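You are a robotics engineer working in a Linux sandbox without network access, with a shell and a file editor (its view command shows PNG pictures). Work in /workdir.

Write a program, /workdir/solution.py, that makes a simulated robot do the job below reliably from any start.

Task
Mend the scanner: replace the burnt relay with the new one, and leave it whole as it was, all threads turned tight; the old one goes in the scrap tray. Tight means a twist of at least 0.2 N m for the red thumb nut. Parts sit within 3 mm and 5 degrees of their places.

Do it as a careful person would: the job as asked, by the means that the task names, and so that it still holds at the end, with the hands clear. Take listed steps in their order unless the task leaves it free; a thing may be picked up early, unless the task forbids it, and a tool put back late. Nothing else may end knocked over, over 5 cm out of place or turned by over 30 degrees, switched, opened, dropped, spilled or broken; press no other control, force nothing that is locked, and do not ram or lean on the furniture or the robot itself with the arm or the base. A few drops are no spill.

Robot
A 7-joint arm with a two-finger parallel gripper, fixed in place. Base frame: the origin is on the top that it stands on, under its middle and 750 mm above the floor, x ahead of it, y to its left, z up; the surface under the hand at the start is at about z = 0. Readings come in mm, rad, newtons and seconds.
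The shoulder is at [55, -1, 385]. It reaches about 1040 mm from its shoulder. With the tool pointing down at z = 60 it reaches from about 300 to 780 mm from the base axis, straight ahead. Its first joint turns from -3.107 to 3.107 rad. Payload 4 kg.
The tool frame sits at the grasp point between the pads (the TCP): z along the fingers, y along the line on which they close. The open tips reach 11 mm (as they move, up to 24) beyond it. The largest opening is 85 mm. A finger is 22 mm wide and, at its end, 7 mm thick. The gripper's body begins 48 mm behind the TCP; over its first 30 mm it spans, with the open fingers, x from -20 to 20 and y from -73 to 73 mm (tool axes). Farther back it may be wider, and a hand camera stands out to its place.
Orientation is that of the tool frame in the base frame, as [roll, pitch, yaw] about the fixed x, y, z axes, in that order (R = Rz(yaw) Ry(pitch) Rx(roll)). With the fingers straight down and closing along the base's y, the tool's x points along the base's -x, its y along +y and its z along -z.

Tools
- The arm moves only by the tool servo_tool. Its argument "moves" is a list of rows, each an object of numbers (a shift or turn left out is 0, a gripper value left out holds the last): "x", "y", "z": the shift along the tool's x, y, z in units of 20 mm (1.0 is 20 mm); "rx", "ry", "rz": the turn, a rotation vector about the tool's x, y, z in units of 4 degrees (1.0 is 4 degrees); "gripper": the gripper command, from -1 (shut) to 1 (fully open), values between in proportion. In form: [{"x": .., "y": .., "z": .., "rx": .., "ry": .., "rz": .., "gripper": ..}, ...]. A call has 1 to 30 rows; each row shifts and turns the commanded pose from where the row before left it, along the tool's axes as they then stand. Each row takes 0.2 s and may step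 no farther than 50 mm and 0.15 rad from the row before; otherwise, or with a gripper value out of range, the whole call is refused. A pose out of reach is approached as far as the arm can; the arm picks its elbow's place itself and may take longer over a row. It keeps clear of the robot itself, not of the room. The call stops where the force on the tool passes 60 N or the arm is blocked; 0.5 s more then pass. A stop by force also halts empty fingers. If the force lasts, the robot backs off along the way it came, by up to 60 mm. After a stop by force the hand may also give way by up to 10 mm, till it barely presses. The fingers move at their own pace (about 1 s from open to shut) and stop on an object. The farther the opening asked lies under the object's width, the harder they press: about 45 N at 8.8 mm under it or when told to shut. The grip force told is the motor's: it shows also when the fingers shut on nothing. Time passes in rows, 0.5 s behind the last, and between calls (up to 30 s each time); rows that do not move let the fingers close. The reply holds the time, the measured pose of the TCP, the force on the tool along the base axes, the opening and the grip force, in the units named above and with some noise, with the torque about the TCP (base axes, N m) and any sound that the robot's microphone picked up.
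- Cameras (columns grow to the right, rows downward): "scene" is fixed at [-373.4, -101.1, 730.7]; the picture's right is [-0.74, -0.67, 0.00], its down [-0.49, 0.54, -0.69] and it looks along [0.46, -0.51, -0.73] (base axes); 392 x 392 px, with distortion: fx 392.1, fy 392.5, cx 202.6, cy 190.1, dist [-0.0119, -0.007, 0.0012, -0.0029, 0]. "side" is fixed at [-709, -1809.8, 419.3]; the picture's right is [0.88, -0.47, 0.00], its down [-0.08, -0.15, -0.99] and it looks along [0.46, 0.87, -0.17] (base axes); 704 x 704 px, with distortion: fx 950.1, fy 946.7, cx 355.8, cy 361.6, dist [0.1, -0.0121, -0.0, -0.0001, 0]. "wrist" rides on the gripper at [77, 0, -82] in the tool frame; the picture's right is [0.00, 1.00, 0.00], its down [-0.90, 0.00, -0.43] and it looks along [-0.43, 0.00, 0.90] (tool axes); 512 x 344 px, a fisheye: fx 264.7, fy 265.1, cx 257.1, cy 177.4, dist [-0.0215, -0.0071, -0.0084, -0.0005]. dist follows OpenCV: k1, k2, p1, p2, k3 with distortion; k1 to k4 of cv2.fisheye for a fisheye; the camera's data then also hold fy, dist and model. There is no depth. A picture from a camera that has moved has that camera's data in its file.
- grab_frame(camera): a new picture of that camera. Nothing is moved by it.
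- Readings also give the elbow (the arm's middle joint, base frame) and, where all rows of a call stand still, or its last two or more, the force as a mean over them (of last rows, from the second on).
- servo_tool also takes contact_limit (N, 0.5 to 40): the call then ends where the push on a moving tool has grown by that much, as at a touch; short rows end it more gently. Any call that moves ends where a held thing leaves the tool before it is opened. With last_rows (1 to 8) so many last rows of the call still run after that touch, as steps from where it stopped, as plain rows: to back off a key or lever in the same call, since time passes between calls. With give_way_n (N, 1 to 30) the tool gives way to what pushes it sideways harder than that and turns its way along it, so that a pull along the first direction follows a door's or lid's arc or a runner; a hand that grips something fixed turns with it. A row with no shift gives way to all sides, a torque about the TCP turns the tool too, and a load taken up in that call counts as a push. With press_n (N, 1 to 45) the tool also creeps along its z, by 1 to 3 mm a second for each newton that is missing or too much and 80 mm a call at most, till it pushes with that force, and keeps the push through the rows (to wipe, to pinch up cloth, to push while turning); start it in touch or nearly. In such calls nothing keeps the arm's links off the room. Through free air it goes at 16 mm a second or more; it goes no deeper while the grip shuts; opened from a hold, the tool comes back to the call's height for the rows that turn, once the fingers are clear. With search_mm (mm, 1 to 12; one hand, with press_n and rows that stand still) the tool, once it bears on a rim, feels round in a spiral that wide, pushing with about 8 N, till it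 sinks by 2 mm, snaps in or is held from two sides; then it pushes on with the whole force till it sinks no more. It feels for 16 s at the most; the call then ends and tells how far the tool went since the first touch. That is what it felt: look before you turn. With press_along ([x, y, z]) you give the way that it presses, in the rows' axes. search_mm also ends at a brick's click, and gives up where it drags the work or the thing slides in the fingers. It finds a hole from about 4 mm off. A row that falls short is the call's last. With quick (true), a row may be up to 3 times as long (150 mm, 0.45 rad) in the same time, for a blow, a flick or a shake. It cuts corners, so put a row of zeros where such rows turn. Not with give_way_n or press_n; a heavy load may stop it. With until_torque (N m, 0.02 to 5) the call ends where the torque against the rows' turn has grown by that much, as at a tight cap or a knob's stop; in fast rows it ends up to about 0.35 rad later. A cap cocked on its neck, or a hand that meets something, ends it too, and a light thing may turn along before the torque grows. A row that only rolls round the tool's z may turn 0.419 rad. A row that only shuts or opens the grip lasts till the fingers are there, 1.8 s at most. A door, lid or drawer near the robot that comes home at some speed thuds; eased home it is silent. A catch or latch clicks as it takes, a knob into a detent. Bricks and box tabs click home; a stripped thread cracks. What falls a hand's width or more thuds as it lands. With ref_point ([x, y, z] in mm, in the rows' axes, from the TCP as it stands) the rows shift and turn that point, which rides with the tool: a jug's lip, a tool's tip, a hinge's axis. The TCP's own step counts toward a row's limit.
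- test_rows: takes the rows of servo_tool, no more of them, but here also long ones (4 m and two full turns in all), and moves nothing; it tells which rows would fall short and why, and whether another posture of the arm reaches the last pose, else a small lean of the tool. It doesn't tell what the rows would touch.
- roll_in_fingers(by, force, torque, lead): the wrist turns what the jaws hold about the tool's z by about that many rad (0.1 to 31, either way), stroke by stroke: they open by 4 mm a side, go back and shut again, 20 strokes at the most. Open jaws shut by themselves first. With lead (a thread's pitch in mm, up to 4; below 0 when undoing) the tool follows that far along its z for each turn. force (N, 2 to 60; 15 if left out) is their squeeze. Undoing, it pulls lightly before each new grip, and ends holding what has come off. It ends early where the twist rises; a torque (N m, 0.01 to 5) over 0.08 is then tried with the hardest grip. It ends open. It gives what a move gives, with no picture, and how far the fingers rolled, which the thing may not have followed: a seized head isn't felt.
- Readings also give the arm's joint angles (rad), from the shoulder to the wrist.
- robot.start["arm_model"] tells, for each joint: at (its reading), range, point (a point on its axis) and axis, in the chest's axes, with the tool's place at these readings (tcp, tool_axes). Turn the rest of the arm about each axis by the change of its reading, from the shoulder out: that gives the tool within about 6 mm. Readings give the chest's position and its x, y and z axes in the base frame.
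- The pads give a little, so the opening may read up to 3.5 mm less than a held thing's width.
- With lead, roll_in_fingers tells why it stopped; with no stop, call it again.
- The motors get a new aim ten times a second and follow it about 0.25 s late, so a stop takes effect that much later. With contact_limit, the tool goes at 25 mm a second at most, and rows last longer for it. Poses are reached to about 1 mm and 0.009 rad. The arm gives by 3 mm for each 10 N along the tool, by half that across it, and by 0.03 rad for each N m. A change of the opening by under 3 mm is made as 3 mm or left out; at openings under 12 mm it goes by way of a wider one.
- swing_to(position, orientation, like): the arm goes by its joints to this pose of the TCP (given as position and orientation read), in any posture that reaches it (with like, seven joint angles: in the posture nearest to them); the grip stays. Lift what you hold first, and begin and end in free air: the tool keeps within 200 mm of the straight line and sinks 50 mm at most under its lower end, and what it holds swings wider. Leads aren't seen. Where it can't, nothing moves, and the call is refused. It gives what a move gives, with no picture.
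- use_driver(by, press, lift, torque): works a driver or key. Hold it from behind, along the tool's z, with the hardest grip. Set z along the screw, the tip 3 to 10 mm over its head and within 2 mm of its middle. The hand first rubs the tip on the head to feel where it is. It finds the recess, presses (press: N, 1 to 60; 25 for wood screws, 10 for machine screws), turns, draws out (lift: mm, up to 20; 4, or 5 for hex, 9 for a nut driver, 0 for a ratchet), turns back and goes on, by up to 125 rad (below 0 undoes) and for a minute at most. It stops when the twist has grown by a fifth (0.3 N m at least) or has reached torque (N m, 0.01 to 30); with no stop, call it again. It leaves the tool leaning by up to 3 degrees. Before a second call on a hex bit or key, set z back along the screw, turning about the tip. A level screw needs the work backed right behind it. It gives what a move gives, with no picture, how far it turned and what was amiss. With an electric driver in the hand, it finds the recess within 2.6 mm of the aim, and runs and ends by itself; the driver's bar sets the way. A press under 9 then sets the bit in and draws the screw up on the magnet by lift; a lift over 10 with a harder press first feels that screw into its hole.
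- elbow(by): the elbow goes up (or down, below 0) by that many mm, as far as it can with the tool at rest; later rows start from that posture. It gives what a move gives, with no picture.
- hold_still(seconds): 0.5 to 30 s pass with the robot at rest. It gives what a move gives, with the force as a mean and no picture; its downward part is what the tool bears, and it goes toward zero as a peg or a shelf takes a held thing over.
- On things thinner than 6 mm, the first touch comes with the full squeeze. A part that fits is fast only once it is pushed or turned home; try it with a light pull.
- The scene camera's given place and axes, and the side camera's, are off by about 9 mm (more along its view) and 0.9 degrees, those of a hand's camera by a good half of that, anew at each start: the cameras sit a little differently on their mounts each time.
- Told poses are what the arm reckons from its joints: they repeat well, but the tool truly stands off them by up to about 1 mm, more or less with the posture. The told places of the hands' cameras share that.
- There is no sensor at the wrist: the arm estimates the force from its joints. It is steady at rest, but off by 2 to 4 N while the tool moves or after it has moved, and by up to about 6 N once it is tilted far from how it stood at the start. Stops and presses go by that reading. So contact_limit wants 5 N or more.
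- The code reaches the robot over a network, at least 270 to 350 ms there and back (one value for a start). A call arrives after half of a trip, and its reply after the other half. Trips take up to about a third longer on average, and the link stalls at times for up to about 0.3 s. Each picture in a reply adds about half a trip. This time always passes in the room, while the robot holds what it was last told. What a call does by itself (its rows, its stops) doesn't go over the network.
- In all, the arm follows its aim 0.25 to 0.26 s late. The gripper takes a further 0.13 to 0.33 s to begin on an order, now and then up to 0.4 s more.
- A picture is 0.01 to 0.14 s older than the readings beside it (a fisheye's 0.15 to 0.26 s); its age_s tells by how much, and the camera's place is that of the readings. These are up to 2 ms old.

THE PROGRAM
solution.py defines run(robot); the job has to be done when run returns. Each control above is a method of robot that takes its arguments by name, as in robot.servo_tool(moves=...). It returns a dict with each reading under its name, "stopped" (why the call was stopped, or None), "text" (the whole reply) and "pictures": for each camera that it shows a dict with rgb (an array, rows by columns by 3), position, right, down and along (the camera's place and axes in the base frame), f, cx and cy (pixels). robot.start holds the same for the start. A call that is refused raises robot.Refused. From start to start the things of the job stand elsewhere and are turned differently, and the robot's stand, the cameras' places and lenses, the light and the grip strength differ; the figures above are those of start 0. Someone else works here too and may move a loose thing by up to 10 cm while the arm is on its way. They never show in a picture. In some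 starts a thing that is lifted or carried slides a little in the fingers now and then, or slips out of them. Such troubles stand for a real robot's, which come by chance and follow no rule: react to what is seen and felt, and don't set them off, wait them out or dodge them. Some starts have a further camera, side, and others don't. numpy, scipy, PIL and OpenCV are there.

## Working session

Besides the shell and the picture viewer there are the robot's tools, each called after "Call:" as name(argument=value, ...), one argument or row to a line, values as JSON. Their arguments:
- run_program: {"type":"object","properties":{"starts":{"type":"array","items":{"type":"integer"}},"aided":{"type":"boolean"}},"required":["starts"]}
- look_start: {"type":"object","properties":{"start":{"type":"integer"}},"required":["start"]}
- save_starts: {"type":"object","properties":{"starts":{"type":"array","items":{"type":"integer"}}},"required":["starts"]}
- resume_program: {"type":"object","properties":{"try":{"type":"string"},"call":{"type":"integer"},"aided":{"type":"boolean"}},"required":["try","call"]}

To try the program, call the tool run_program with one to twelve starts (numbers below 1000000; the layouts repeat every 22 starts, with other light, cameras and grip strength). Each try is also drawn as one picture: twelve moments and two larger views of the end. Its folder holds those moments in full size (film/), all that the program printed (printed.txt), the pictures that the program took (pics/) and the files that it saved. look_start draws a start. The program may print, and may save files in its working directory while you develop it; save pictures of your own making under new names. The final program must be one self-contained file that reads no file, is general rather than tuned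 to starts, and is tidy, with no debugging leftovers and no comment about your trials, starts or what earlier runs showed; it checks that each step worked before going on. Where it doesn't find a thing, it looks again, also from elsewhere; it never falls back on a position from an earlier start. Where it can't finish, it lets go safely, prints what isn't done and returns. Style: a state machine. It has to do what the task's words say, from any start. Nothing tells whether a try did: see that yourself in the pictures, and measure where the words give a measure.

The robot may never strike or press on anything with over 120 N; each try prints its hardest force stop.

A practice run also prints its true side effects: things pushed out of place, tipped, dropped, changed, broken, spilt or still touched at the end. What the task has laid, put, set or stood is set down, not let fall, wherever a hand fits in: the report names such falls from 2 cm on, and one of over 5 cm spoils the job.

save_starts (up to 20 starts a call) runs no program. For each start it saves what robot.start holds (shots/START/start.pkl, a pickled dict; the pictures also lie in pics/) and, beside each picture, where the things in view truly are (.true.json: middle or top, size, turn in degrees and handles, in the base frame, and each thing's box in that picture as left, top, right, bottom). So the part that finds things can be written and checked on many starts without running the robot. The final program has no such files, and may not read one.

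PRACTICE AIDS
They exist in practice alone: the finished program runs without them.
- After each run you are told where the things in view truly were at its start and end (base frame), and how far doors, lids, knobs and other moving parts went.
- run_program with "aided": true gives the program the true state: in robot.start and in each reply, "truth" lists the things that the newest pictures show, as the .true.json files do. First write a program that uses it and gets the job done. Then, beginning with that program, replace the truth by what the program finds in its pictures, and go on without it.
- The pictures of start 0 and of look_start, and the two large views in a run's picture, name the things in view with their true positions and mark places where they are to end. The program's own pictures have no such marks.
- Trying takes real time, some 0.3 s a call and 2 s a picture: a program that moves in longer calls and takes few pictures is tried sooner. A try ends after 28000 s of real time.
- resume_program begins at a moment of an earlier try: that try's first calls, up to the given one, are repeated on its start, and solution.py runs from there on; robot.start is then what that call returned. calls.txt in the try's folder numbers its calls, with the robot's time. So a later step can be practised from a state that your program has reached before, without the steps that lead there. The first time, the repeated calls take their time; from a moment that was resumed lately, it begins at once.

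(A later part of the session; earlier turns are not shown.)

```bash
cd /workdir; ls runs/014_start0; cat runs/014_start0/printed.txt | head -40; cut -c1-230 runs/014_start0/log.txt | grep -v -E 'stroke<|turn_back' | head -230
```

```text
calls.txt
film
film.png
log.txt
pics
printed.txt
solution.py
states.pkl
find_scanner: row 24 steps farther than a row can; nothing moved
solution.py:1093: UserWarning: Gimbal lock detected. Setting third angle to zero since it is not possible to uniquely determine all angles.
  place, quality = locate(views, thing.shape, thing.rests, centre, span, allowed, tilt)
scrap: the burnt relay is not borne at the height of the tray's floor
scrap: the burnt relay is not borne at the height of the tray's floor
screw_down: the second thumb nut is not tight yet
screw_down: the second thumb nut is not tight yet
Done: the new relay is in, the scanner is closed and the burnt relay is in the scrap tray.
  0  [ 159.4 -447.7  328.6] tw-103 ln0.0 F[0.0, 0.0, 0.0] Tz0.0 op85.2 g0.0 q3=0.091 
    locate shape find_scanner q0.81 at [  11.14 -345.25    0.      0.      0.   -146.39]
  8 travel<look_from<overview [ -18.8 -554.3  335. ] tw0 ln15.0 F[-1.8, -2.5, -1.6] Tz-0.05 op85.2 g0.0 q3=-0.187 
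    pic 1 look_from<overview<find_scanner op85.2
  11 travel<look_from<overview [  14.4 -326.6  335.3] tw-0 ln15.1 F[-1.2, 0.6, -3.0] Tz-0.08 op85.2 g0.1 q3=-0.161 
    pic 2 look_from<overview<find_scanner op85.2
    locate shape find_scanner q0.72 at [   4.48 -335.36    0.      0.      0.   -145.91]
!! find_scanner: row 24 steps farther than a row can; nothing moved
  15 feel<draw_up<back_off [  14.3 -326.6  355.9] tw-0 ln15.0 F[-0.1, -1.8, -1.7] Tz-0.2 op85.2 g0.2 q3=-0.152 
== find_scanner None
    locate shape find_scanner q0.75 at [   4.45 -335.17    0.      0.      0.     34.09]
  21 travel<look_from<overview [  56.6 -559.7  334.3] tw30 ln15.0 F[-2.1, -1.1, -0.5] Tz0.14 op85.2 g0.1 q3=-0.326 
    pic 3 look_from<overview<find_scanner op85.2
  24 travel<look_from<overview [  56.7 -329.5  334.9] tw31 ln15.1 F[0.0, -0.9, -1.3] Tz0.11 op85.2 g0.1 q3=-0.332 
    pic 4 look_from<overview<find_scanner op85.2
    locate shape find_scanner q0.68 at [   2.73 -339.24    0.      0.      0.   -145.92]
  32 travel<look_from<find_scanner [   2.7 -339.6  179. ] tw-135 ln0.1 F[-0.7, -1.4, -0.2] Tz0.06 op85.2 g0.0 q3=-0.087 
    pic 5 look_from<find_scanner op85.2
  36 travel<look_from<find_scanner [   2.5 -339.7  180.9] tw-45 ln0.1 F[0.4, -1.0, -1.5] Tz-0.11 op85.2 g0.0 q3=-0.543 
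    pic 6 look_from<find_scanner op85.2
  40 travel<look_from<find_scanner [   3.1 -340.1  180.2] tw45 ln0.0 F[-1.6, -2.1, -0.9] Tz-0.14 op85.2 g0.1 q3=-0.97 
    pic 7 look_from<find_scanner op85.2
  44 travel<look_from<find_scanner [   2.  -338.7  180.2] tw135 ln0.2 F[-1.2, -1.5, -2.4] Tz-0.01 op85.2 g0.0 q3=-1.304 
    pic 8 look_from<find_scanner op85.2
    mount [-6.13 -3.55 -5.51  0.03  0.45 -0.86] q0.86 at [   8.49 -340.11    0.      0.      0.   -144.94]
    mount [-4.31 -3.59 -5.61  0.05 -0.1   0.36] q0.83 at [   8.48 -340.25    0.      0.      0.   -146.28]
    locate LEAFLET spot<survey q0.99 at [ 204.99 -520.37    0.      0.      0.    -90.2 ]
    locate TRAY spot<survey q0.83 at [  53.98 -562.69    0.      0.      0.    -34.65]
    locate HOLDER spot<survey q0.98 at [ -80.06 -666.55    0.      0.      0.    -81.95]
    locate GOOD_RELAY spot<survey q0.78 at [  55.76 -723.01    7.9   128.35   90.      0.  ]
  56 travel<look_from<look_closely [  46.3 -670.   104.8] tw50 ln0.2 F[-0.8, -1.4, -1.9] Tz0.06 op85.2 g0.1 q3=-0.876 
    pic 9 look_from<look_closely<find op85.2
  61 travel<look_from<look_closely [  46.9 -669.8  106.8] tw-50 ln0.2 F[-0.8, -1.5, -2.1] Tz0.03 op85.2 g0.0 q3=-0.602 
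    pic 10 look_from<look_closely<find op85.2
    fit GOOD_RELAY look_closely<find<stand_relay q0.79 d[-1.76 -0.04 -0.53  1.67  1.39 -0.26] at [  56.06 -722.57    9.66 -167.77   88.58   62.21]
  70 travel<travel<reach_for [  46.3 -734.3   82. ] tw141 ln13.4 F[-1.4, -0.9, -2.7] Tz0.06 op85.2 g0.0 q3=-0.929 
  72 open<reach_for<stand_relay [  45.9 -734.3   82.2] tw141 ln13.5 F[-1.7, -1.0, -2.5] Tz0.09 op41.6 g0.1 q3=-0.927 
  73 steer<reach_for<stand_relay [  45.9 -735.7   72.7] tw141 ln13.6 F[-1.2, -1.2, 0.5] Tz0.0 op41.6 g0.0 q3=-0.922 
  75 feel<lower<reach_for [  45.1 -734.1   31.5] tw141 ln13.7 F[-0.8, -2.7, -1.8] Tz0.0 op41.6 g0.0 q3=-0.885 
  76 steer<reach_for<stand_relay [  46.1 -735.1   27.3] tw141 ln13.7 F[-0.8, -1.4, -1.4] Tz0.06 op41.6 g0.0 q3=-0.881 
  78 take<stand_relay [  46.  -735.1   27.6] tw141 ln13.8 F[-1.2, -1.2, -1.4] Tz0.06 op27.9 g45.1 q3=-0.881 
  80 feel<draw_up<stand_relay [  45.5 -734.8   47.3] tw141 ln13.8 F[-1.0, -1.8, -2.2] Tz-0.25 op27.9 g44.4 q3=-0.916 
  84 travel<travel<set_down [-101.7 -502.8   71.2] tw78 ln15.0 F[0.0, -1.2, -2.6] Tz-0.01 op27.9 g44.5 q3=-0.7 
    pic 11 measure_in_hand<set_down<leave_on_bench op27.9
    in hand new relay ok=True q0.61 d[-1.08  0.15  1.02] [-0.18  0.68  0.1 ] now [18.8  -0.08 14.6 ] at [ -89.17 -509.85   52.23 -173.28   89.13  -23.57]
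  91 feel<lower<set_down [ -99.8 -502.7   27.7] tw78 ln15.6 F[1.3, -2.0, -1.0] Tz-0.06 op27.9 g44.7 q3=-0.661 stopped in row 11: the force on the tool changed by as much as was asked; the commanded pose now lies on the r
  92 open<let_go<leave_on_bench [ -99.8 -502.6   27.6] tw77 ln15.6 F[0.9, -2.1, -1.6] Tz-0.06 op42.8 g0.2 q3=-0.661 
  94 leave_on_bench<stand_relay [ -99.2 -502.9   73.1] tw77 ln15.6 F[0.1, -2.0, -2.3] Tz0.06 op42.8 g0.1 q3=-0.686 
  96 travel<look_from<look_closely [-101.3 -501.7  105.6] tw50 ln0.2 F[0.0, -0.4, -1.7] Tz0.03 op42.8 g0.0 q3=-0.764 
    pic 12 look_from<look_closely<find op42.8
  100 travel<look_from<look_closely [-101.4 -501.4  105.8] tw-50 ln0.2 F[-1.5, -1.3, -1.0] Tz-0.03 op42.8 g0.2 q3=-0.356 
    pic 13 look_from<look_closely<find op42.8
    fit GOOD_RELAY look_closely<find<stand_relay q0.78 d[-0.9   0.21 -0.92  0.97  1.61 -0.56] at [ -86.77 -510.33    8.8  -159.84   88.29  -11.02]
  109 travel<travel<reach_for [-112.4 -495.1   77.7] tw77 ln61.8 F[-2.2, 0.2, -0.5] Tz0.0 op42.8 g0.1 q3=-1.443 
  110 steer<reach_for<stand_relay [-112.7 -494.5   67.7] tw78 ln61.4 F[-1.8, 0.7, 0.7] Tz0.05 op42.8 g0.0 q3=-1.449 
  112 feel<lower<reach_for [-112.9 -494.7   26.9] tw78 ln61.6 F[-3.5, -0.2, 0.3] Tz0.22 op42.8 g0.1 q3=-1.422 
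  114 steer<reach_for<stand_relay [-112.4 -494.9   23.7] tw78 ln61.6 F[-2.9, -0.5, 1.2] Tz0.32 op42.8 g0.1 q3=-1.421 
  115 steer<reach_for<stand_relay [-113.3 -494.3   22.4] tw78 ln61.7 F[-2.8, 1.2, 0.7] Tz0.01 op42.8 g0.1 q3=-1.421 
  116 steer<reach_for<stand_relay [-112.5 -495.2   23.8] tw78 ln61.7 F[-1.9, 0.8, 1.4] Tz0.14 op42.8 g0.0 q3=-1.421 
  117 steer<reach_for<stand_relay [-113.4 -494.3   22.4] tw78 ln61.6 F[-2.9, -0.1, 1.3] Tz0.27 op42.8 g0.1 q3=-1.419 
  118 take<stand_relay [-113.5 -494.2   22.3] tw78 ln61.3 F[-3.7, -1.0, 0.8] Tz0.3 op27.9 g45.0 q3=-1.415 
  120 feel<draw_up<stand_relay [-113.5 -494.1   42.2] tw78 ln61.2 F[-1.7, 0.3, 0.8] Tz0.16 op27.9 g44.6 q3=-1.421 
  126 travel<travel<set_down [ 160.2 -491.5   76.3] tw-12 ln30.2 F[-2.2, -0.8, -1.4] Tz-0.11 op27.9 g45.0 q3=-0.703 
    pic 14 measure_in_hand<set_down<leave_on_bench op27.9
    in hand new relay ok=True q0.83 d[-2.43 -0.06  0.67] [ 0.33 -2.99 -0.3 ] now [ 0.72  0.07 34.53] at [ 160.33 -474.75   46.09   -0.67   -2.89   89.94]
  130 feel<lower<set_down [ 159.9 -491.6   31.6] tw-12 ln27.9 F[-0.9, -1.6, -0.6] Tz-0.09 op27.9 g44.5 q3=-0.688 stopped in row 11: the force on the tool changed by as much as was asked; the commanded pose now lies on the r
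  131 open<let_go<leave_on_bench [ 159.9 -491.6   31.5] tw-12 ln27.9 F[-0.9, -2.1, -1.8] Tz-0.09 op42.8 g0.0 q3=-0.688 
  132 leave_on_bench<stand_relay [ 159.6 -491.6   77.2] tw-12 ln27.6 F[-1.5, -2.3, -1.9] Tz-0.03 op42.8 g0.0 q3=-0.693 
  136 travel<look_from<look_closely [ 160.5 -475.8  120.6] tw-50 ln0.0 F[-1.5, -1.8, -2.1] Tz0.03 op42.8 g0.1 q3=-0.51 
    pic 15 look_from<look_closely<find op42.8
  140 travel<look_from<look_closely [ 159.5 -475.8  121.3] tw50 ln0.2 F[-0.7, -2.9, -2.4] Tz-0.05 op42.8 g0.0 q3=-0.913 
    pic 16 look_from<look_closely<find op42.8
    fit GOOD_RELAY look_closely<find<stand_relay q0.94 d[-1.54 -0.04  0.94  0.14  0.23 -0.72] at [ 159.76 -477.62    0.94    0.14    0.23   89.08]
== unscrew first thumb nut
  145 travel<look_from<scanner_views [   8.7 -339.2  170.1] tw-48 ln0.1 F[0.2, -1.3, -0.9] Tz0.0 op42.8 g0.0 q3=-0.497 
    pic 17 look_from<scanner_views<measure_scanner op42.8
    fit shape measure_scanner<unscrew q0.75 d[-0.27 -0.1   0.    0.    0.   -0.01] at [   8.65 -340.02    0.      0.      0.   -146.3 ]
  150 travel<travel<reach_for [  81.5 -291.5  175.5] tw-154 ln0.1 F[-2.1, -1.3, -0.6] Tz0.19 op42.8 g0.1 q3=-0.045 
  151 open<reach_for<unscrew [  81.5 -291.8  175.5] tw-154 ln0.1 F[-2.0, -1.3, -0.5] Tz0.19 op39.6 g0.0 q3=-0.047 
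  152 steer<reach_for<unscrew [  81.8 -291.   166.5] tw-154 ln0.1 F[-1.3, -0.9, -1.3] Tz0.03 op39.6 g0.0 q3=-0.037 
  155 feel<lower<reach_for [  82.3 -290.5  124.8] tw-154 ln0.4 F[-1.5, -1.7, -1.1] Tz0.16 op39.6 g0.1 q3=0.016 
  156 steer<reach_for<unscrew [  81.3 -291.8  121.7] tw-154 ln0.1 F[-0.3, -1.9, -0.4] Tz0.16 op39.6 g0.1 q3=0.007 
  157 steer<reach_for<unscrew [  82.2 -290.4  120.7] tw-154 ln0.1 F[-0.5, -1.5, -0.6] Tz0.11 op39.6 g0.0 q3=0.009 
  158 steer<reach_for<unscrew [  82.1 -292.   120.5] tw-154 ln0.1 F[0.4, -1.5, -1.9] Tz0.16 op39.6 g0.0 q3=0.009 
  159 steer<reach_for<unscrew [  81.3 -291.1  121.7] tw-153 ln0.1 F[-1.0, -1.6, -0.3] Tz0.07 op39.6 g0.1 q3=0.007 
  237 feel<draw_up<unscrew [  81.8 -291.3  127.1] tw154 ln0.5 F[0.3, -0.9, -3.1] Tz-0.08 op26.0 g42.5 q3=-0.965 stopped in row 4: the force on the tool changed by as much as was asked; the commanded pose now lies on the ro
  248 feel<draw_up<unscrew [  81.8 -291.2  131.4] tw154 ln0.1 F[-2.0, -0.5, -2.5] Tz0.04 op25.2 g35.8 q3=-0.997 
  249 take<unscrew [  81.8 -291.1  131.2] tw154 ln0.2 F[-2.3, -0.3, -2.4] Tz0.04 op25.2 g36.3 q3=-0.997 
  251 feel<draw_up<unscrew [  81.6 -291.   146.9] tw154 ln0.1 F[-0.7, -0.6, -1.5] Tz0.01 op25.2 g36.0 q3=-1.047 
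== park first thumb nut
  257 travel<travel<set_down [ 143.7 -444.1   69.5] tw19 ln0.2 F[-1.3, -2.0, -1.4] Tz0.12 op25.2 g36.0 q3=-0.422 
    pic 18 measure_in_hand<set_down<leave_on_bench op25.2
    in hand first thumb nut ok=True q0.96 d[ 1.54  0.13 -1.23] [ 0.03 -0.3  -0.  ] now [ 1.43  0.17 24.57] at [ 144.21 -445.51   44.93   -0.17    0.24  -60.16]
  261 feel<lower<set_down [ 143.3 -442.2   26.6] tw19 ln0.1 F[-0.3, -1.0, -1.8] Tz0.04 op25.2 g35.9 q3=-0.342 stopped in row 11: the force on the tool changed by as much as was asked; the commanded pose now lies on the r
  262 feel<lower<set_down [ 143.3 -442.3   26.6] tw19 ln0.1 F[0.3, -0.5, -1.8] Tz-0.02 op25.2 g35.9 q3=-0.342 stopped in row 2: the force on the tool changed by as much as was asked; the commanded pose now lies on the ro
  264 open<let_go<leave_on_bench [ 143.3 -442.3   26.5] tw19 ln0.1 F[0.2, -0.5, -2.1] Tz-0.01 op40.0 g0.2 q3=-0.34 
  265 leave_on_bench<park [ 143.7 -442.7   72.4] tw19 ln0.3 F[-0.9, -1.4, -1.2] Tz-0.13 op40.0 g0.1 q3=-0.415 
== unscrew second thumb nut
  269 travel<look_from<scanner_views [   8.4 -339.   169.7] tw-47 ln0.3 F[0.0, -0.2, -1.3] Tz-0.19 op40.0 g0.2 q3=-0.178 
    pic 19 look_from<scanner_views<measure_scanner op40.0
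    fit shape measure_scanner<unscrew q0.73 d[ 0.8  -0.09  0.    0.    0.    0.14] at [   7.93 -340.39    0.      0.      0.   -146.16]
  274 travel<travel<reach_for [ -64.8 -389.4  175.7] tw-154 ln0.1 F[-0.1, -1.3, -2.3] Tz0.25 op40.0 g0.0 q3=0.396 
  275 steer<reach_for<unscrew [ -65.5 -389.1  165.3] tw-154 ln0.1 F[-1.4, -1.4, -2.0] Tz0.03 op40.0 g0.0 q3=0.386 
  278 feel<lower<reach_for [ -65.  -389.   124.8] tw-154 ln0.1 F[-0.9, -1.0, -1.1] Tz-0.02 op40.0 g0.0 q3=0.337 
  279 steer<reach_for<unscrew [ -65.1 -389.7  121. ] tw-154 ln0.4 F[-0.7, 0.1, -1.1] Tz0.14 op40.0 g0.2 q3=0.323 
  362 feel<draw_up<unscrew [ -64.3 -388.8  125.7] tw155 ln0.3 F[2.1, -0.8, -0.9] Tz0.11 op26.4 g41.1 q3=-0.897 stopped in row 4: the force on the tool changed by as much as was asked; the commanded pose now lies on the ro
  376 feel<draw_up<unscrew [ -65.1 -389.4  131.1] tw154 ln0.2 F[-1.1, -1.4, -2.4] Tz-0.1 op26.8 g41.5 q3=-0.88 
  377 take<unscrew [ -64.9 -389.4  130.9] tw154 ln0.2 F[-1.0, -1.6, -2.5] Tz-0.1 op26.8 g42.3 q3=-0.88 
  378 feel<draw_up<unscrew [ -65.2 -388.8  146.6] tw154 ln0.2 F[-1.4, -1.0, -1.9] Tz0.01 op26.8 g41.9 q3=-0.909 
== park second thumb nut
  385 travel<travel<set_down [ -55.6 -483.5   70.5] tw-16 ln0.3 F[0.1, -1.0, -1.6] Tz0.08 op26.8 g42.0 q3=-0.133 
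    pic 20 measure_in_hand<set_down<leave_on_bench op26.8
    in hand second thumb nut ok=True q0.92 d[ 2.27  0.07 -2.08] [ 0.   -1.09 -0.  ] now [ 2.13 -0.07 23.72] at [ -56.51 -485.3    46.77    0.09    1.38 -119.98]
  389 feel<lower<set_down [ -54.3 -482.8   26.6] tw-17 ln0.9 F[-2.1, -2.0, -0.8] Tz-0.02 op26.8 g41.8 q3=-0.091 stopped in row 11: the force on the tool changed by as much as was asked; the commanded pose now lies on the r
  390 feel<lower<set_down [ -54.8 -482.5   26.7] tw-17 ln1.0 F[-2.3, -0.4, -1.0] Tz-0.05 op26.8 g41.9 q3=-0.089 stopped in row 2: the force on the tool changed by as much as was asked; the commanded pose now lies on the ro
  392 open<let_go<leave_on_bench [ -55.1 -482.8   26.4] tw-17 ln1.1 F[-2.4, -1.0, -1.4] Tz-0.07 op42.4 g0.0 q3=-0.096 
  394 leave_on_bench<park [ -54.9 -482.4   71.6] tw-17 ln1.1 F[0.0, -0.6, -1.2] Tz-0.15 op42.4 g0.1 q3=-0.11 
== lift_off shield plate
  396 travel<look_from<scanner_views [   8.7 -340.8  169.9] tw-47 ln0.6 F[-2.0, 0.4, -2.5] Tz-0.15 op42.4 g0.1 q3=-0.003 
    pic 21 look_from<scanner_views<measure_scanner op42.4
    fit shape measure_scanner<lift_off q0.77 d[-0.22  0.19  0.    0.    0.   -0.06] at [   8.22 -340.42    0.      0.      0.   -146.22]
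  398 travel<travel<reach_for [   8.5 -340.3  175.1] tw-48 ln0.3 F[-1.2, -1.2, -1.4] Tz-0.08 op42.4 g0.1 q3=-0.016 
  400 open<reach_for<lift_off [   8.3 -340.6  176. ] tw-48 ln0.3 F[-1.2, -0.7, -0.8] Tz-0.02 op25.2 g0.0 q3=-0.014 
  401 steer<reach_for<lift_off [   7.9 -340.5  164.9] tw-48 ln0.3 F[-2.2, -0.6, -1.1] Tz-0.06 op25.2 g0.1 q3=-0.005 
  403 feel<lower<reach_for [   8.4 -340.3  125. ] tw-48 ln0.2 F[0.0, -1.2, -0.5] Tz0.08 op25.2 g0.2 q3=-0.005 
  404 steer<reach_for<lift_off [   8.5 -340.3  120.5] tw-48 ln0.3 F[0.0, -0.7, 0.4] Tz0.09 op25.2 g0.1 q3=-0.003 
  406 take<lift_off [   8.5 -340.2  120.5] tw-48 ln0.1 F[-0.8, 0.8, -1.7] Tz-0.21 op12.0 g44.7 q3=0.0 
  408 feel<draw_up<lift_off [   8.7 -340.5  144.2] tw-48 ln0.1 F[-1.0, -1.9, -3.2] Tz0.06 op12.0 g44.5 q3=-0.019 
== park shield plate
  412 travel<travel<set_down [  55.7 -435.    74.3] tw-60 ln0.1 F[-1.3, 0.0, -2.3] Tz-0.01 op12.0 g44.7 q3=0.016 
    pic 22 measure_in_hand<set_down<leave_on_bench op12.0
    in hand shield plate ok=True q0.94 d[-1.19 -0.3  -0.05] [-0.26 -0.3   0.05] now [-0.86 -0.34 29.45] at [  56.56 -434.89   44.84   -0.25    0.25 -150.23]
  416 feel<lower<set_down [  55.6 -436.5   29.8] tw-60 ln0.0 F[0.4, -0.8, -1.7] Tz0.02 op12.0 g43.9 q3=0.016 stopped in row 11: the force on the tool changed by as much as was asked; the commanded pose now lies on the r
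  417 open<let_go<leave_on_bench [  55.4 -436.7   29.9] tw-60 ln0.1 F[-1.4, -1.3, -2.5] Tz-0.03 op27.2 g0.1 q3=0.017 
  419 leave_on_bench<park [  55.2 -435.6   74.6] tw-60 ln0.2 F[-0.1, -0.1, -1.4] Tz0.03 op27.2 g0.0 q3=0.026 
== lift_off driver board
  421 travel<look_from<scanner_views [   8.3 -340.7  170.5] tw-47 ln0.4 F[-1.6, -1.4, -1.0] Tz-0.13 op27.2 g0.0 q3=0.003 
    pic 23 look_from<scanner_views<measure_scanner op27.2
    fit shape measure_scanner<lift_off q0.77 d[-0.54 -0.21  0.    0.    0.   -0.03] at [   8.55 -339.95    0.      0.      0.   -146.25]
  423 travel<travel<reach_for [   8.3 -339.3  153.3] tw-47 ln0.5 F[-0.7, -1.2, -1.9] Tz0.07 op27.2 g0.2 q3=0.009 
  424 open<reach_for<lift_off [   8.3 -339.4  153.6] tw-48 ln0.4 F[-1.6, -0.7, -1.1] Tz0.13 op36.0 g0.1 q3=0.012 
  425 steer<reach_for<lift_off [   8.5 -340.   144.2] tw-47 ln0.2 F[-2.5, 0.4, -2.0] Tz0.12 op36.0 g0.3 q3=0.017 
  428 feel<lower<reach_for [   8.9 -340.3  102.7] tw-48 ln0.2 F[-1.3, -0.7, -1.6] Tz0.04 op36.0 g0.1 q3=0.007 
  429 steer<reach_for<lift_off [   8.1 -340.1   99.1] tw-47 ln0.2 F[-0.1, -0.5, -2.4] Tz0.0 op36.0 g0.0 q3=0.007 
  431 take<lift_off [   8.1 -339.8   98.1] tw-48 ln0.1 F[-1.1, -1.5, -2.2] Tz0.09 op22.0 g44.8 q3=0.014 
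  433 feel<draw_up<lift_off [   8.2 -340.2  143.9] tw-48 ln0.1 F[-0.2, -1.4, -2.7] Tz-0.03 op22.0 g44.6 q3=0.0 
== park driver board
  438 travel<travel<set_down [ 160.5 -668.2   71.9] tw-9 ln0.2 F[-1.3, -0.8, -3.3] Tz-0.01 op22.0 g44.7 q3=-0.199 
    pic 24 measure_in_hand<set_down<leave_on_bench op22.0
    in hand driver board ok=True q0.76 d[-0.46  0.16  0.15] [-0.16 -0.07  0.13] now [-0.8  -0.25 27.25] at [ 160.74 -667.51   44.65   -0.1    -0.04  -90.17]
  442 feel<lower<set_down [ 159.3 -668.    27.4] tw-9 ln0.1 F[-1.1, 0.8, 1.5] Tz-0.02 op22.0 g44.3 q3=-0.187 stopped in row 11: the force on the tool changed by as much as was asked; the commanded pose now lies on the r
  443 open<let_go<leave_on_bench [ 159.2 -667.9   27.4] tw-9 ln0.1 F[-0.2, -0.6, 0.0] Tz0.05 op36.8 g0.2 q3=-0.187 
  445 leave_on_bench<park [ 159.2 -667.7   71.9] tw-9 ln0.1 F[-1.4, -0.2, -1.4] Tz-0.07 op36.8 g0.1 q3=-0.187 
== lift_off hold-down bar
  449 travel<look_from<scanner_views [   8.7 -339.9  170.5] tw-48 ln0.2 F[-1.9, -0.6, -1.5] Tz-0.23 op36.8 g0.1 q3=0.023 
    pic 25 look_from<scanner_views<measure_scanner op36.8
    fit shape measure_scanner<lift_off q0.83 d[-0.12 -0.03  0.    0.    0.    0.1 ] at [   8.63 -339.85    0.      0.      0.   -146.15]
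  451 travel<travel<reach_for [   8.9 -340.1  135.1] tw-48 ln0.3 F[-0.6, 0.5, -0.9] Tz-0.01 op36.8 g0.0 q3=0.014 
  452 steer<reach_for<lift_off [   8.  -339.9  125.4] tw-47 ln0.3 F[-2.2, -0.6, -1.5] Tz0.1 op36.8 g0.1 q3=0.021 
  454 feel<lower<reach_for [   9.8 -340.3   84.4] tw-48 ln0.2 F[-0.6, 0.8, -1.7] Tz0.07 op36.8 g0.1 q3=0.009 
  456 steer<reach_for<lift_off [   9.1 -339.2   81.8] tw-48 ln0.2 F[0.0, 0.3, -0.7] Tz0.1 op36.8 g0.0 q3=0.007 
  457 steer<reach_for<lift_off [   8.2 -340.3   80.4] tw-47 ln0.4 F[-1.7, -0.4, -2.2] Tz-0.17 op36.8 g0.1 q3=0.021 
  458 steer<reach_for<lift_off [   8.1 -339.9   80.5] tw-47 ln0.3 F[-0.9, -0.2, -1.5] Tz-0.1 op36.8 g0.1 q3=0.019 
  459 steer<reach_for<lift_off [   8.7 -339.2   80.5] tw-48 ln0.4 F[-0.3, -0.9, -1.7] Tz-0.11 op36.8 g0.0 q3=0.003 
  460 take<lift_off [   9.  -339.3   80.7] tw-48 ln0.5 F[-0.5, -1.9, -2.9] Tz0.12 op22.0 g44.9 q3=0.002 
  464 feel<draw_up<lift_off [   8.7 -339.3  141.2] tw-48 ln0.4 F[-0.8, -1.5, -2.2] Tz-0.08 op22.0 g45.1 q3=-0.002 
== park hold-down bar
  467 travel<travel<set_down [ -56.2 -251.3   70.7] tw-21 ln0.2 F[-0.3, -1.3, -3.2] Tz0.11 op22.0 g45.0 q3=-0.003 
    pic 26 measure_in_hand<set_down<leave_on_bench op22.0
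    in hand hold-down bar ok=True q0.98 d[ 0.09 -0.07 -0.43] [-0.04  0.12  0.34] now [ 0.84 -0.15 25.26] at [ -56.59 -252.03   45.44   -0.21   -0.29 -135.26]
  471 feel<lower<set_down [ -56.  -251.8   26.7] tw-21 ln0.7 F[-1.6, -0.8, -2.5] Tz-0.07 op22.0 g45.3 q3=0.003 stopped in row 11: the force on the tool changed by as much as was asked; the commanded pose now lies on the r
  472 open<let_go<leave_on_bench [ -55.8 -251.5   26.7] tw-21 ln0.7 F[-1.5, -0.9, -2.1] Tz-0.07 op36.8 g0.1 q3=0.005 
  474 leave_on_bench<park [ -56.4 -251.8   72. ] tw-21 ln0.7 F[-1.2, -0.4, -1.8] Tz0.0 op36.8 g0.0 q3=-0.012 
== tell_burnt None
  476 travel<look_from<scanner_views [   9.2 -339.4  170.1] tw-48 ln0.2 F[-1.0, -1.0, -2.4] Tz-0.03 op36.8 g0.1 q3=0.01 
    pic 27 look_from<scanner_views<measure_scanner op36.8
    fit shape measure_scanner<tell_burnt q0.83 d[ 0.28 -0.15  0.    0.    0.   -0.05] at [   8.31 -339.89    0.      0.      0.   -146.2 ]
  480 travel<look_from<scanner_views [   8.1 -340.2  170.2] tw42 ln0.1 F[-0.8, -0.6, -0.8] Tz-0.11 op36.8 g0.1 q3=-0.414 
    pic 28 look_from<scanner_views<measure_scanner op36.8
    fit shape measure_scanner<tell_burnt q0.82 d[ 0.24 -0.06  0.    0.    0.   -0.03] at [   8.4  -339.94    0.      0.      0.   -146.18]
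== lift_off burnt relay
  484 travel<look_from<scanner_views [   7.8 -340.2  169.8] tw-47 ln0.2 F[-1.6, -0.2, -2.0] Tz-0.01 op36.8 g0.0 q3=0.01 
    pic 29 look_from<scanner_views<measure_scanner op36.8
    fit shape measure_scanner<lift_off q0.89 d[-0.43  0.11  0.    0.    0.   -0.03] at [   8.82 -339.79    0.      0.      0.   -146.21]
  487 travel<travel<reach_for [  -5.3 -349.8  114.4] tw-46 ln0.2 F[-1.0, -0.9, -2.9] Tz0.04 op36.8 g0.2 q3=0.019 
  488 open<reach_for<lift_off [  -5.7 -349.3  114.5] tw-45 ln0.2 F[-1.1, -0.1, -2.9] Tz0.05 op42.0 g0.0 q3=0.019 
  490 steer<reach_for<lift_off [  -5.6 -349.9  104.6] tw-45 ln0.3 F[-1.2, -0.8, -1.4] Tz0.11 op42.0 g0.0 q3=0.01 
  492 feel<lower<reach_for [  -6.7 -351.    62.8] tw-45 ln0.1 F[0.6, 0.1, -1.8] Tz0.07 op42.0 g0.0 q3=0.014 
  493 steer<reach_for<lift_off [  -6.6 -349.2   59.9] tw-46 ln0.3 F[-1.6, -0.3, -0.1] Tz0.04 op42.0 g0.0 q3=0.007 
  494 steer<reach_for<lift_off [  -6.1 -350.3   59.9] tw-45 ln0.3 F[-1.9, -0.8, -2.0] Tz0.04 op42.0 g0.0 q3=0.017 
  495 steer<reach_for<lift_off [  -5.9 -350.    58.7] tw-45 ln0.1 F[-1.0, -1.0, -2.6] Tz0.12 op42.0 g0.0 q3=0.014 
  497 take<lift_off [  -6.  -349.9   58.8] tw-45 ln0.1 F[-1.0, -0.9, -2.1] Tz0.15 op27.9 g44.4 q3=0.014 
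  500 feel<draw_up<lift_off [  -5.6 -349.5   98.8] tw-45 ln0.1 F[-1.6, -0.6, -2.1] Tz-0.09 op27.9 g44.8 q3=0.024 heard: pop
== scrap burnt relay
  502 travel<look_from<look_closely [  53.5 -563.1  119.7] tw-50 ln0.1 F[-1.2, 0.1, -0.6] Tz0.04 op27.9 g44.4 q3=0.017 
    pic 30 look_from<look_closely<find op27.9
  506 travel<look_from<look_closely [  52.9 -562.1  120.1] tw50 ln0.1 F[-0.7, -0.7, -2.3] Tz0.07 op27.9 g44.7 q3=-0.417 
    pic 31 look_from<look_closely<find op27.9
    fit TRAY look_closely<find<scrap q0.78 d[-0.02  0.06  0.    0.    0.   -0.08] at [  54.   -562.62    0.      0.      0.    -34.73]
  510 travel<travel<set_down [  54.7 -563.2   84.2] tw0 ln0.2 F[-0.9, -1.8, -1.3] Tz0.02 op27.9 g44.9 q3=-0.19 
    pic 32 measure_in_hand<set_down<scrap op27.9
    in hand burnt relay ok=True q0.67 d[ 4.48 -0.32 -8.33] [-0.13 -9.57  0.02] now [ 4.47 -0.21 26.97] at [  54.97 -567.67   57.23    0.15    9.69  -90.58]
  517 feel<lower<set_down [  53.8 -555.5   39.8] tw0 ln7.1 F[-1.8, -0.3, -0.7] Tz0.07 op27.9 g45.5 q3=-0.133 stopped in row 11: the force on the tool changed by as much as was asked; the commanded pose now lies on the r
  518 feel<lower<set_down [  53.7 -555.7   39.8] tw0 ln7.7 F[-1.1, -1.1, -1.5] Tz-0.02 op27.9 g44.6 q3=-0.126 stopped in row 2: the force on the tool changed by as much as was asked; the commanded pose now lies on the ro
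!! scrap: the burnt relay is not borne at the height of the tray's floor
  520 feel<draw_up<back_off [  53.8 -556.7   60.1] tw0 ln8.1 F[-1.2, -1.6, -1.1] Tz-0.16 op27.9 g45.0 q3=-0.141 
== scrap burnt relay
  523 travel<look_from<look_closely [  54.5 -562.1  118.7] tw50 ln0.4 F[-1.2, -0.4, -1.6] Tz0.01 op27.9 g45.0 q3=-0.412 
    pic 33 look_from<look_closely<find op27.9
  528 travel<look_from<look_closely [  53.6 -562.9  120.3] tw-50 ln0.2 F[-0.5, -0.8, -1.4] Tz-0.01 op27.9 g44.5 q3=0.03 
    pic 34 look_from<look_closely<find op27.9
    fit TRAY look_closely<find<scrap q0.75 d[0.08 0.11 0.   0.   0.   0.03] at [  54.12 -562.57    0.      0.      0.    -34.7 ]
  531 travel<travel<set_down [  53.9 -555.    76.4] tw-1 ln0.1 F[-1.9, -1.1, -2.0] Tz0.16 op27.9 g44.4 q3=-0.176 
    pic 35 measure_in_hand<set_down<scrap op27.9
    in hand burnt relay ok=True q0.57 d[0.38 0.1  2.92] [0.03 0.27 0.06] now [ 4.84 -0.11 29.89] at [  53.93 -559.79   46.5    -0.01    9.53  -91.41]
  537 feel<lower<set_down [  53.7 -555.5   43.7] tw0 ln0.1 F[-0.7, -0.7, -1.4] Tz-0.03 op27.9 g44.9 q3=-0.161 stopped in row 9: the force on the tool changed by as much as was asked; the commanded pose now lies on the ro
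  539 feel<lower<set_down [  53.4 -555.7   43.7] tw0 ln0.1 F[-1.0, -2.5, -1.4] Tz-0.03 op27.9 g44.6 q3=-0.161 stopped in row 2: the force on the tool changed by as much as was asked; the commanded pose now lies on the ro
!! scrap: the burnt relay is not borne at the height of the tray's floor
  540 feel<draw_up<back_off [  53.4 -555.8   63.8] tw0 ln0.0 F[-0.3, -1.7, -2.5] Tz-0.09 op27.9 g44.5 q3=-0.166 
== scrap burnt relay
  543 travel<look_from<look_closely [  53.8 -562.8  119.6] tw50 ln0.2 F[-1.8, 0.1, -1.6] Tz-0.05 op27.9 g44.6 q3=-0.403 
    pic 36 look_from<look_closely<find op27.9
  548 travel<look_from<look_closely [  54.8 -562.7  119.7] tw-50 ln0.3 F[-0.6, -0.8, -2.3] Tz0.05 op27.9 g44.1 q3=0.047 
    pic 37 look_from<look_closely<find op27.9
    fit TRAY look_closely<find<scrap q0.74 d[ 0.09 -0.15  0.    0.    0.   -0.05] at [  54.11 -562.75    0.      0.      0.    -34.75]
  551 travel<travel<set_down [  53.3 -555.4   79.9] tw0 ln0.1 F[-1.2, 1.1, -1.5] Tz0.08 op27.9 g44.7 q3=-0.164 
    pic 38 measure_in_hand<set_down<scrap op27.9
    in hand burnt relay ok=True q0.61 d[-5.28  0.17  8.77] [-0.06  6.68  0.07] now [-0.43  0.05 38.66] at [  53.31 -555.04   41.24    0.03    2.63  -90.85]
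  558 feel<lower<set_down [  55.2 -563.2   44. ] tw0 ln5.4 F[0.0, 0.0, -1.2] Tz0.08 op27.9 g44.8 q3=-0.157 stopped in row 10: the force on the tool changed by as much as was asked; the commanded pose now lies on the r
    pic 39 scrap op27.9
```

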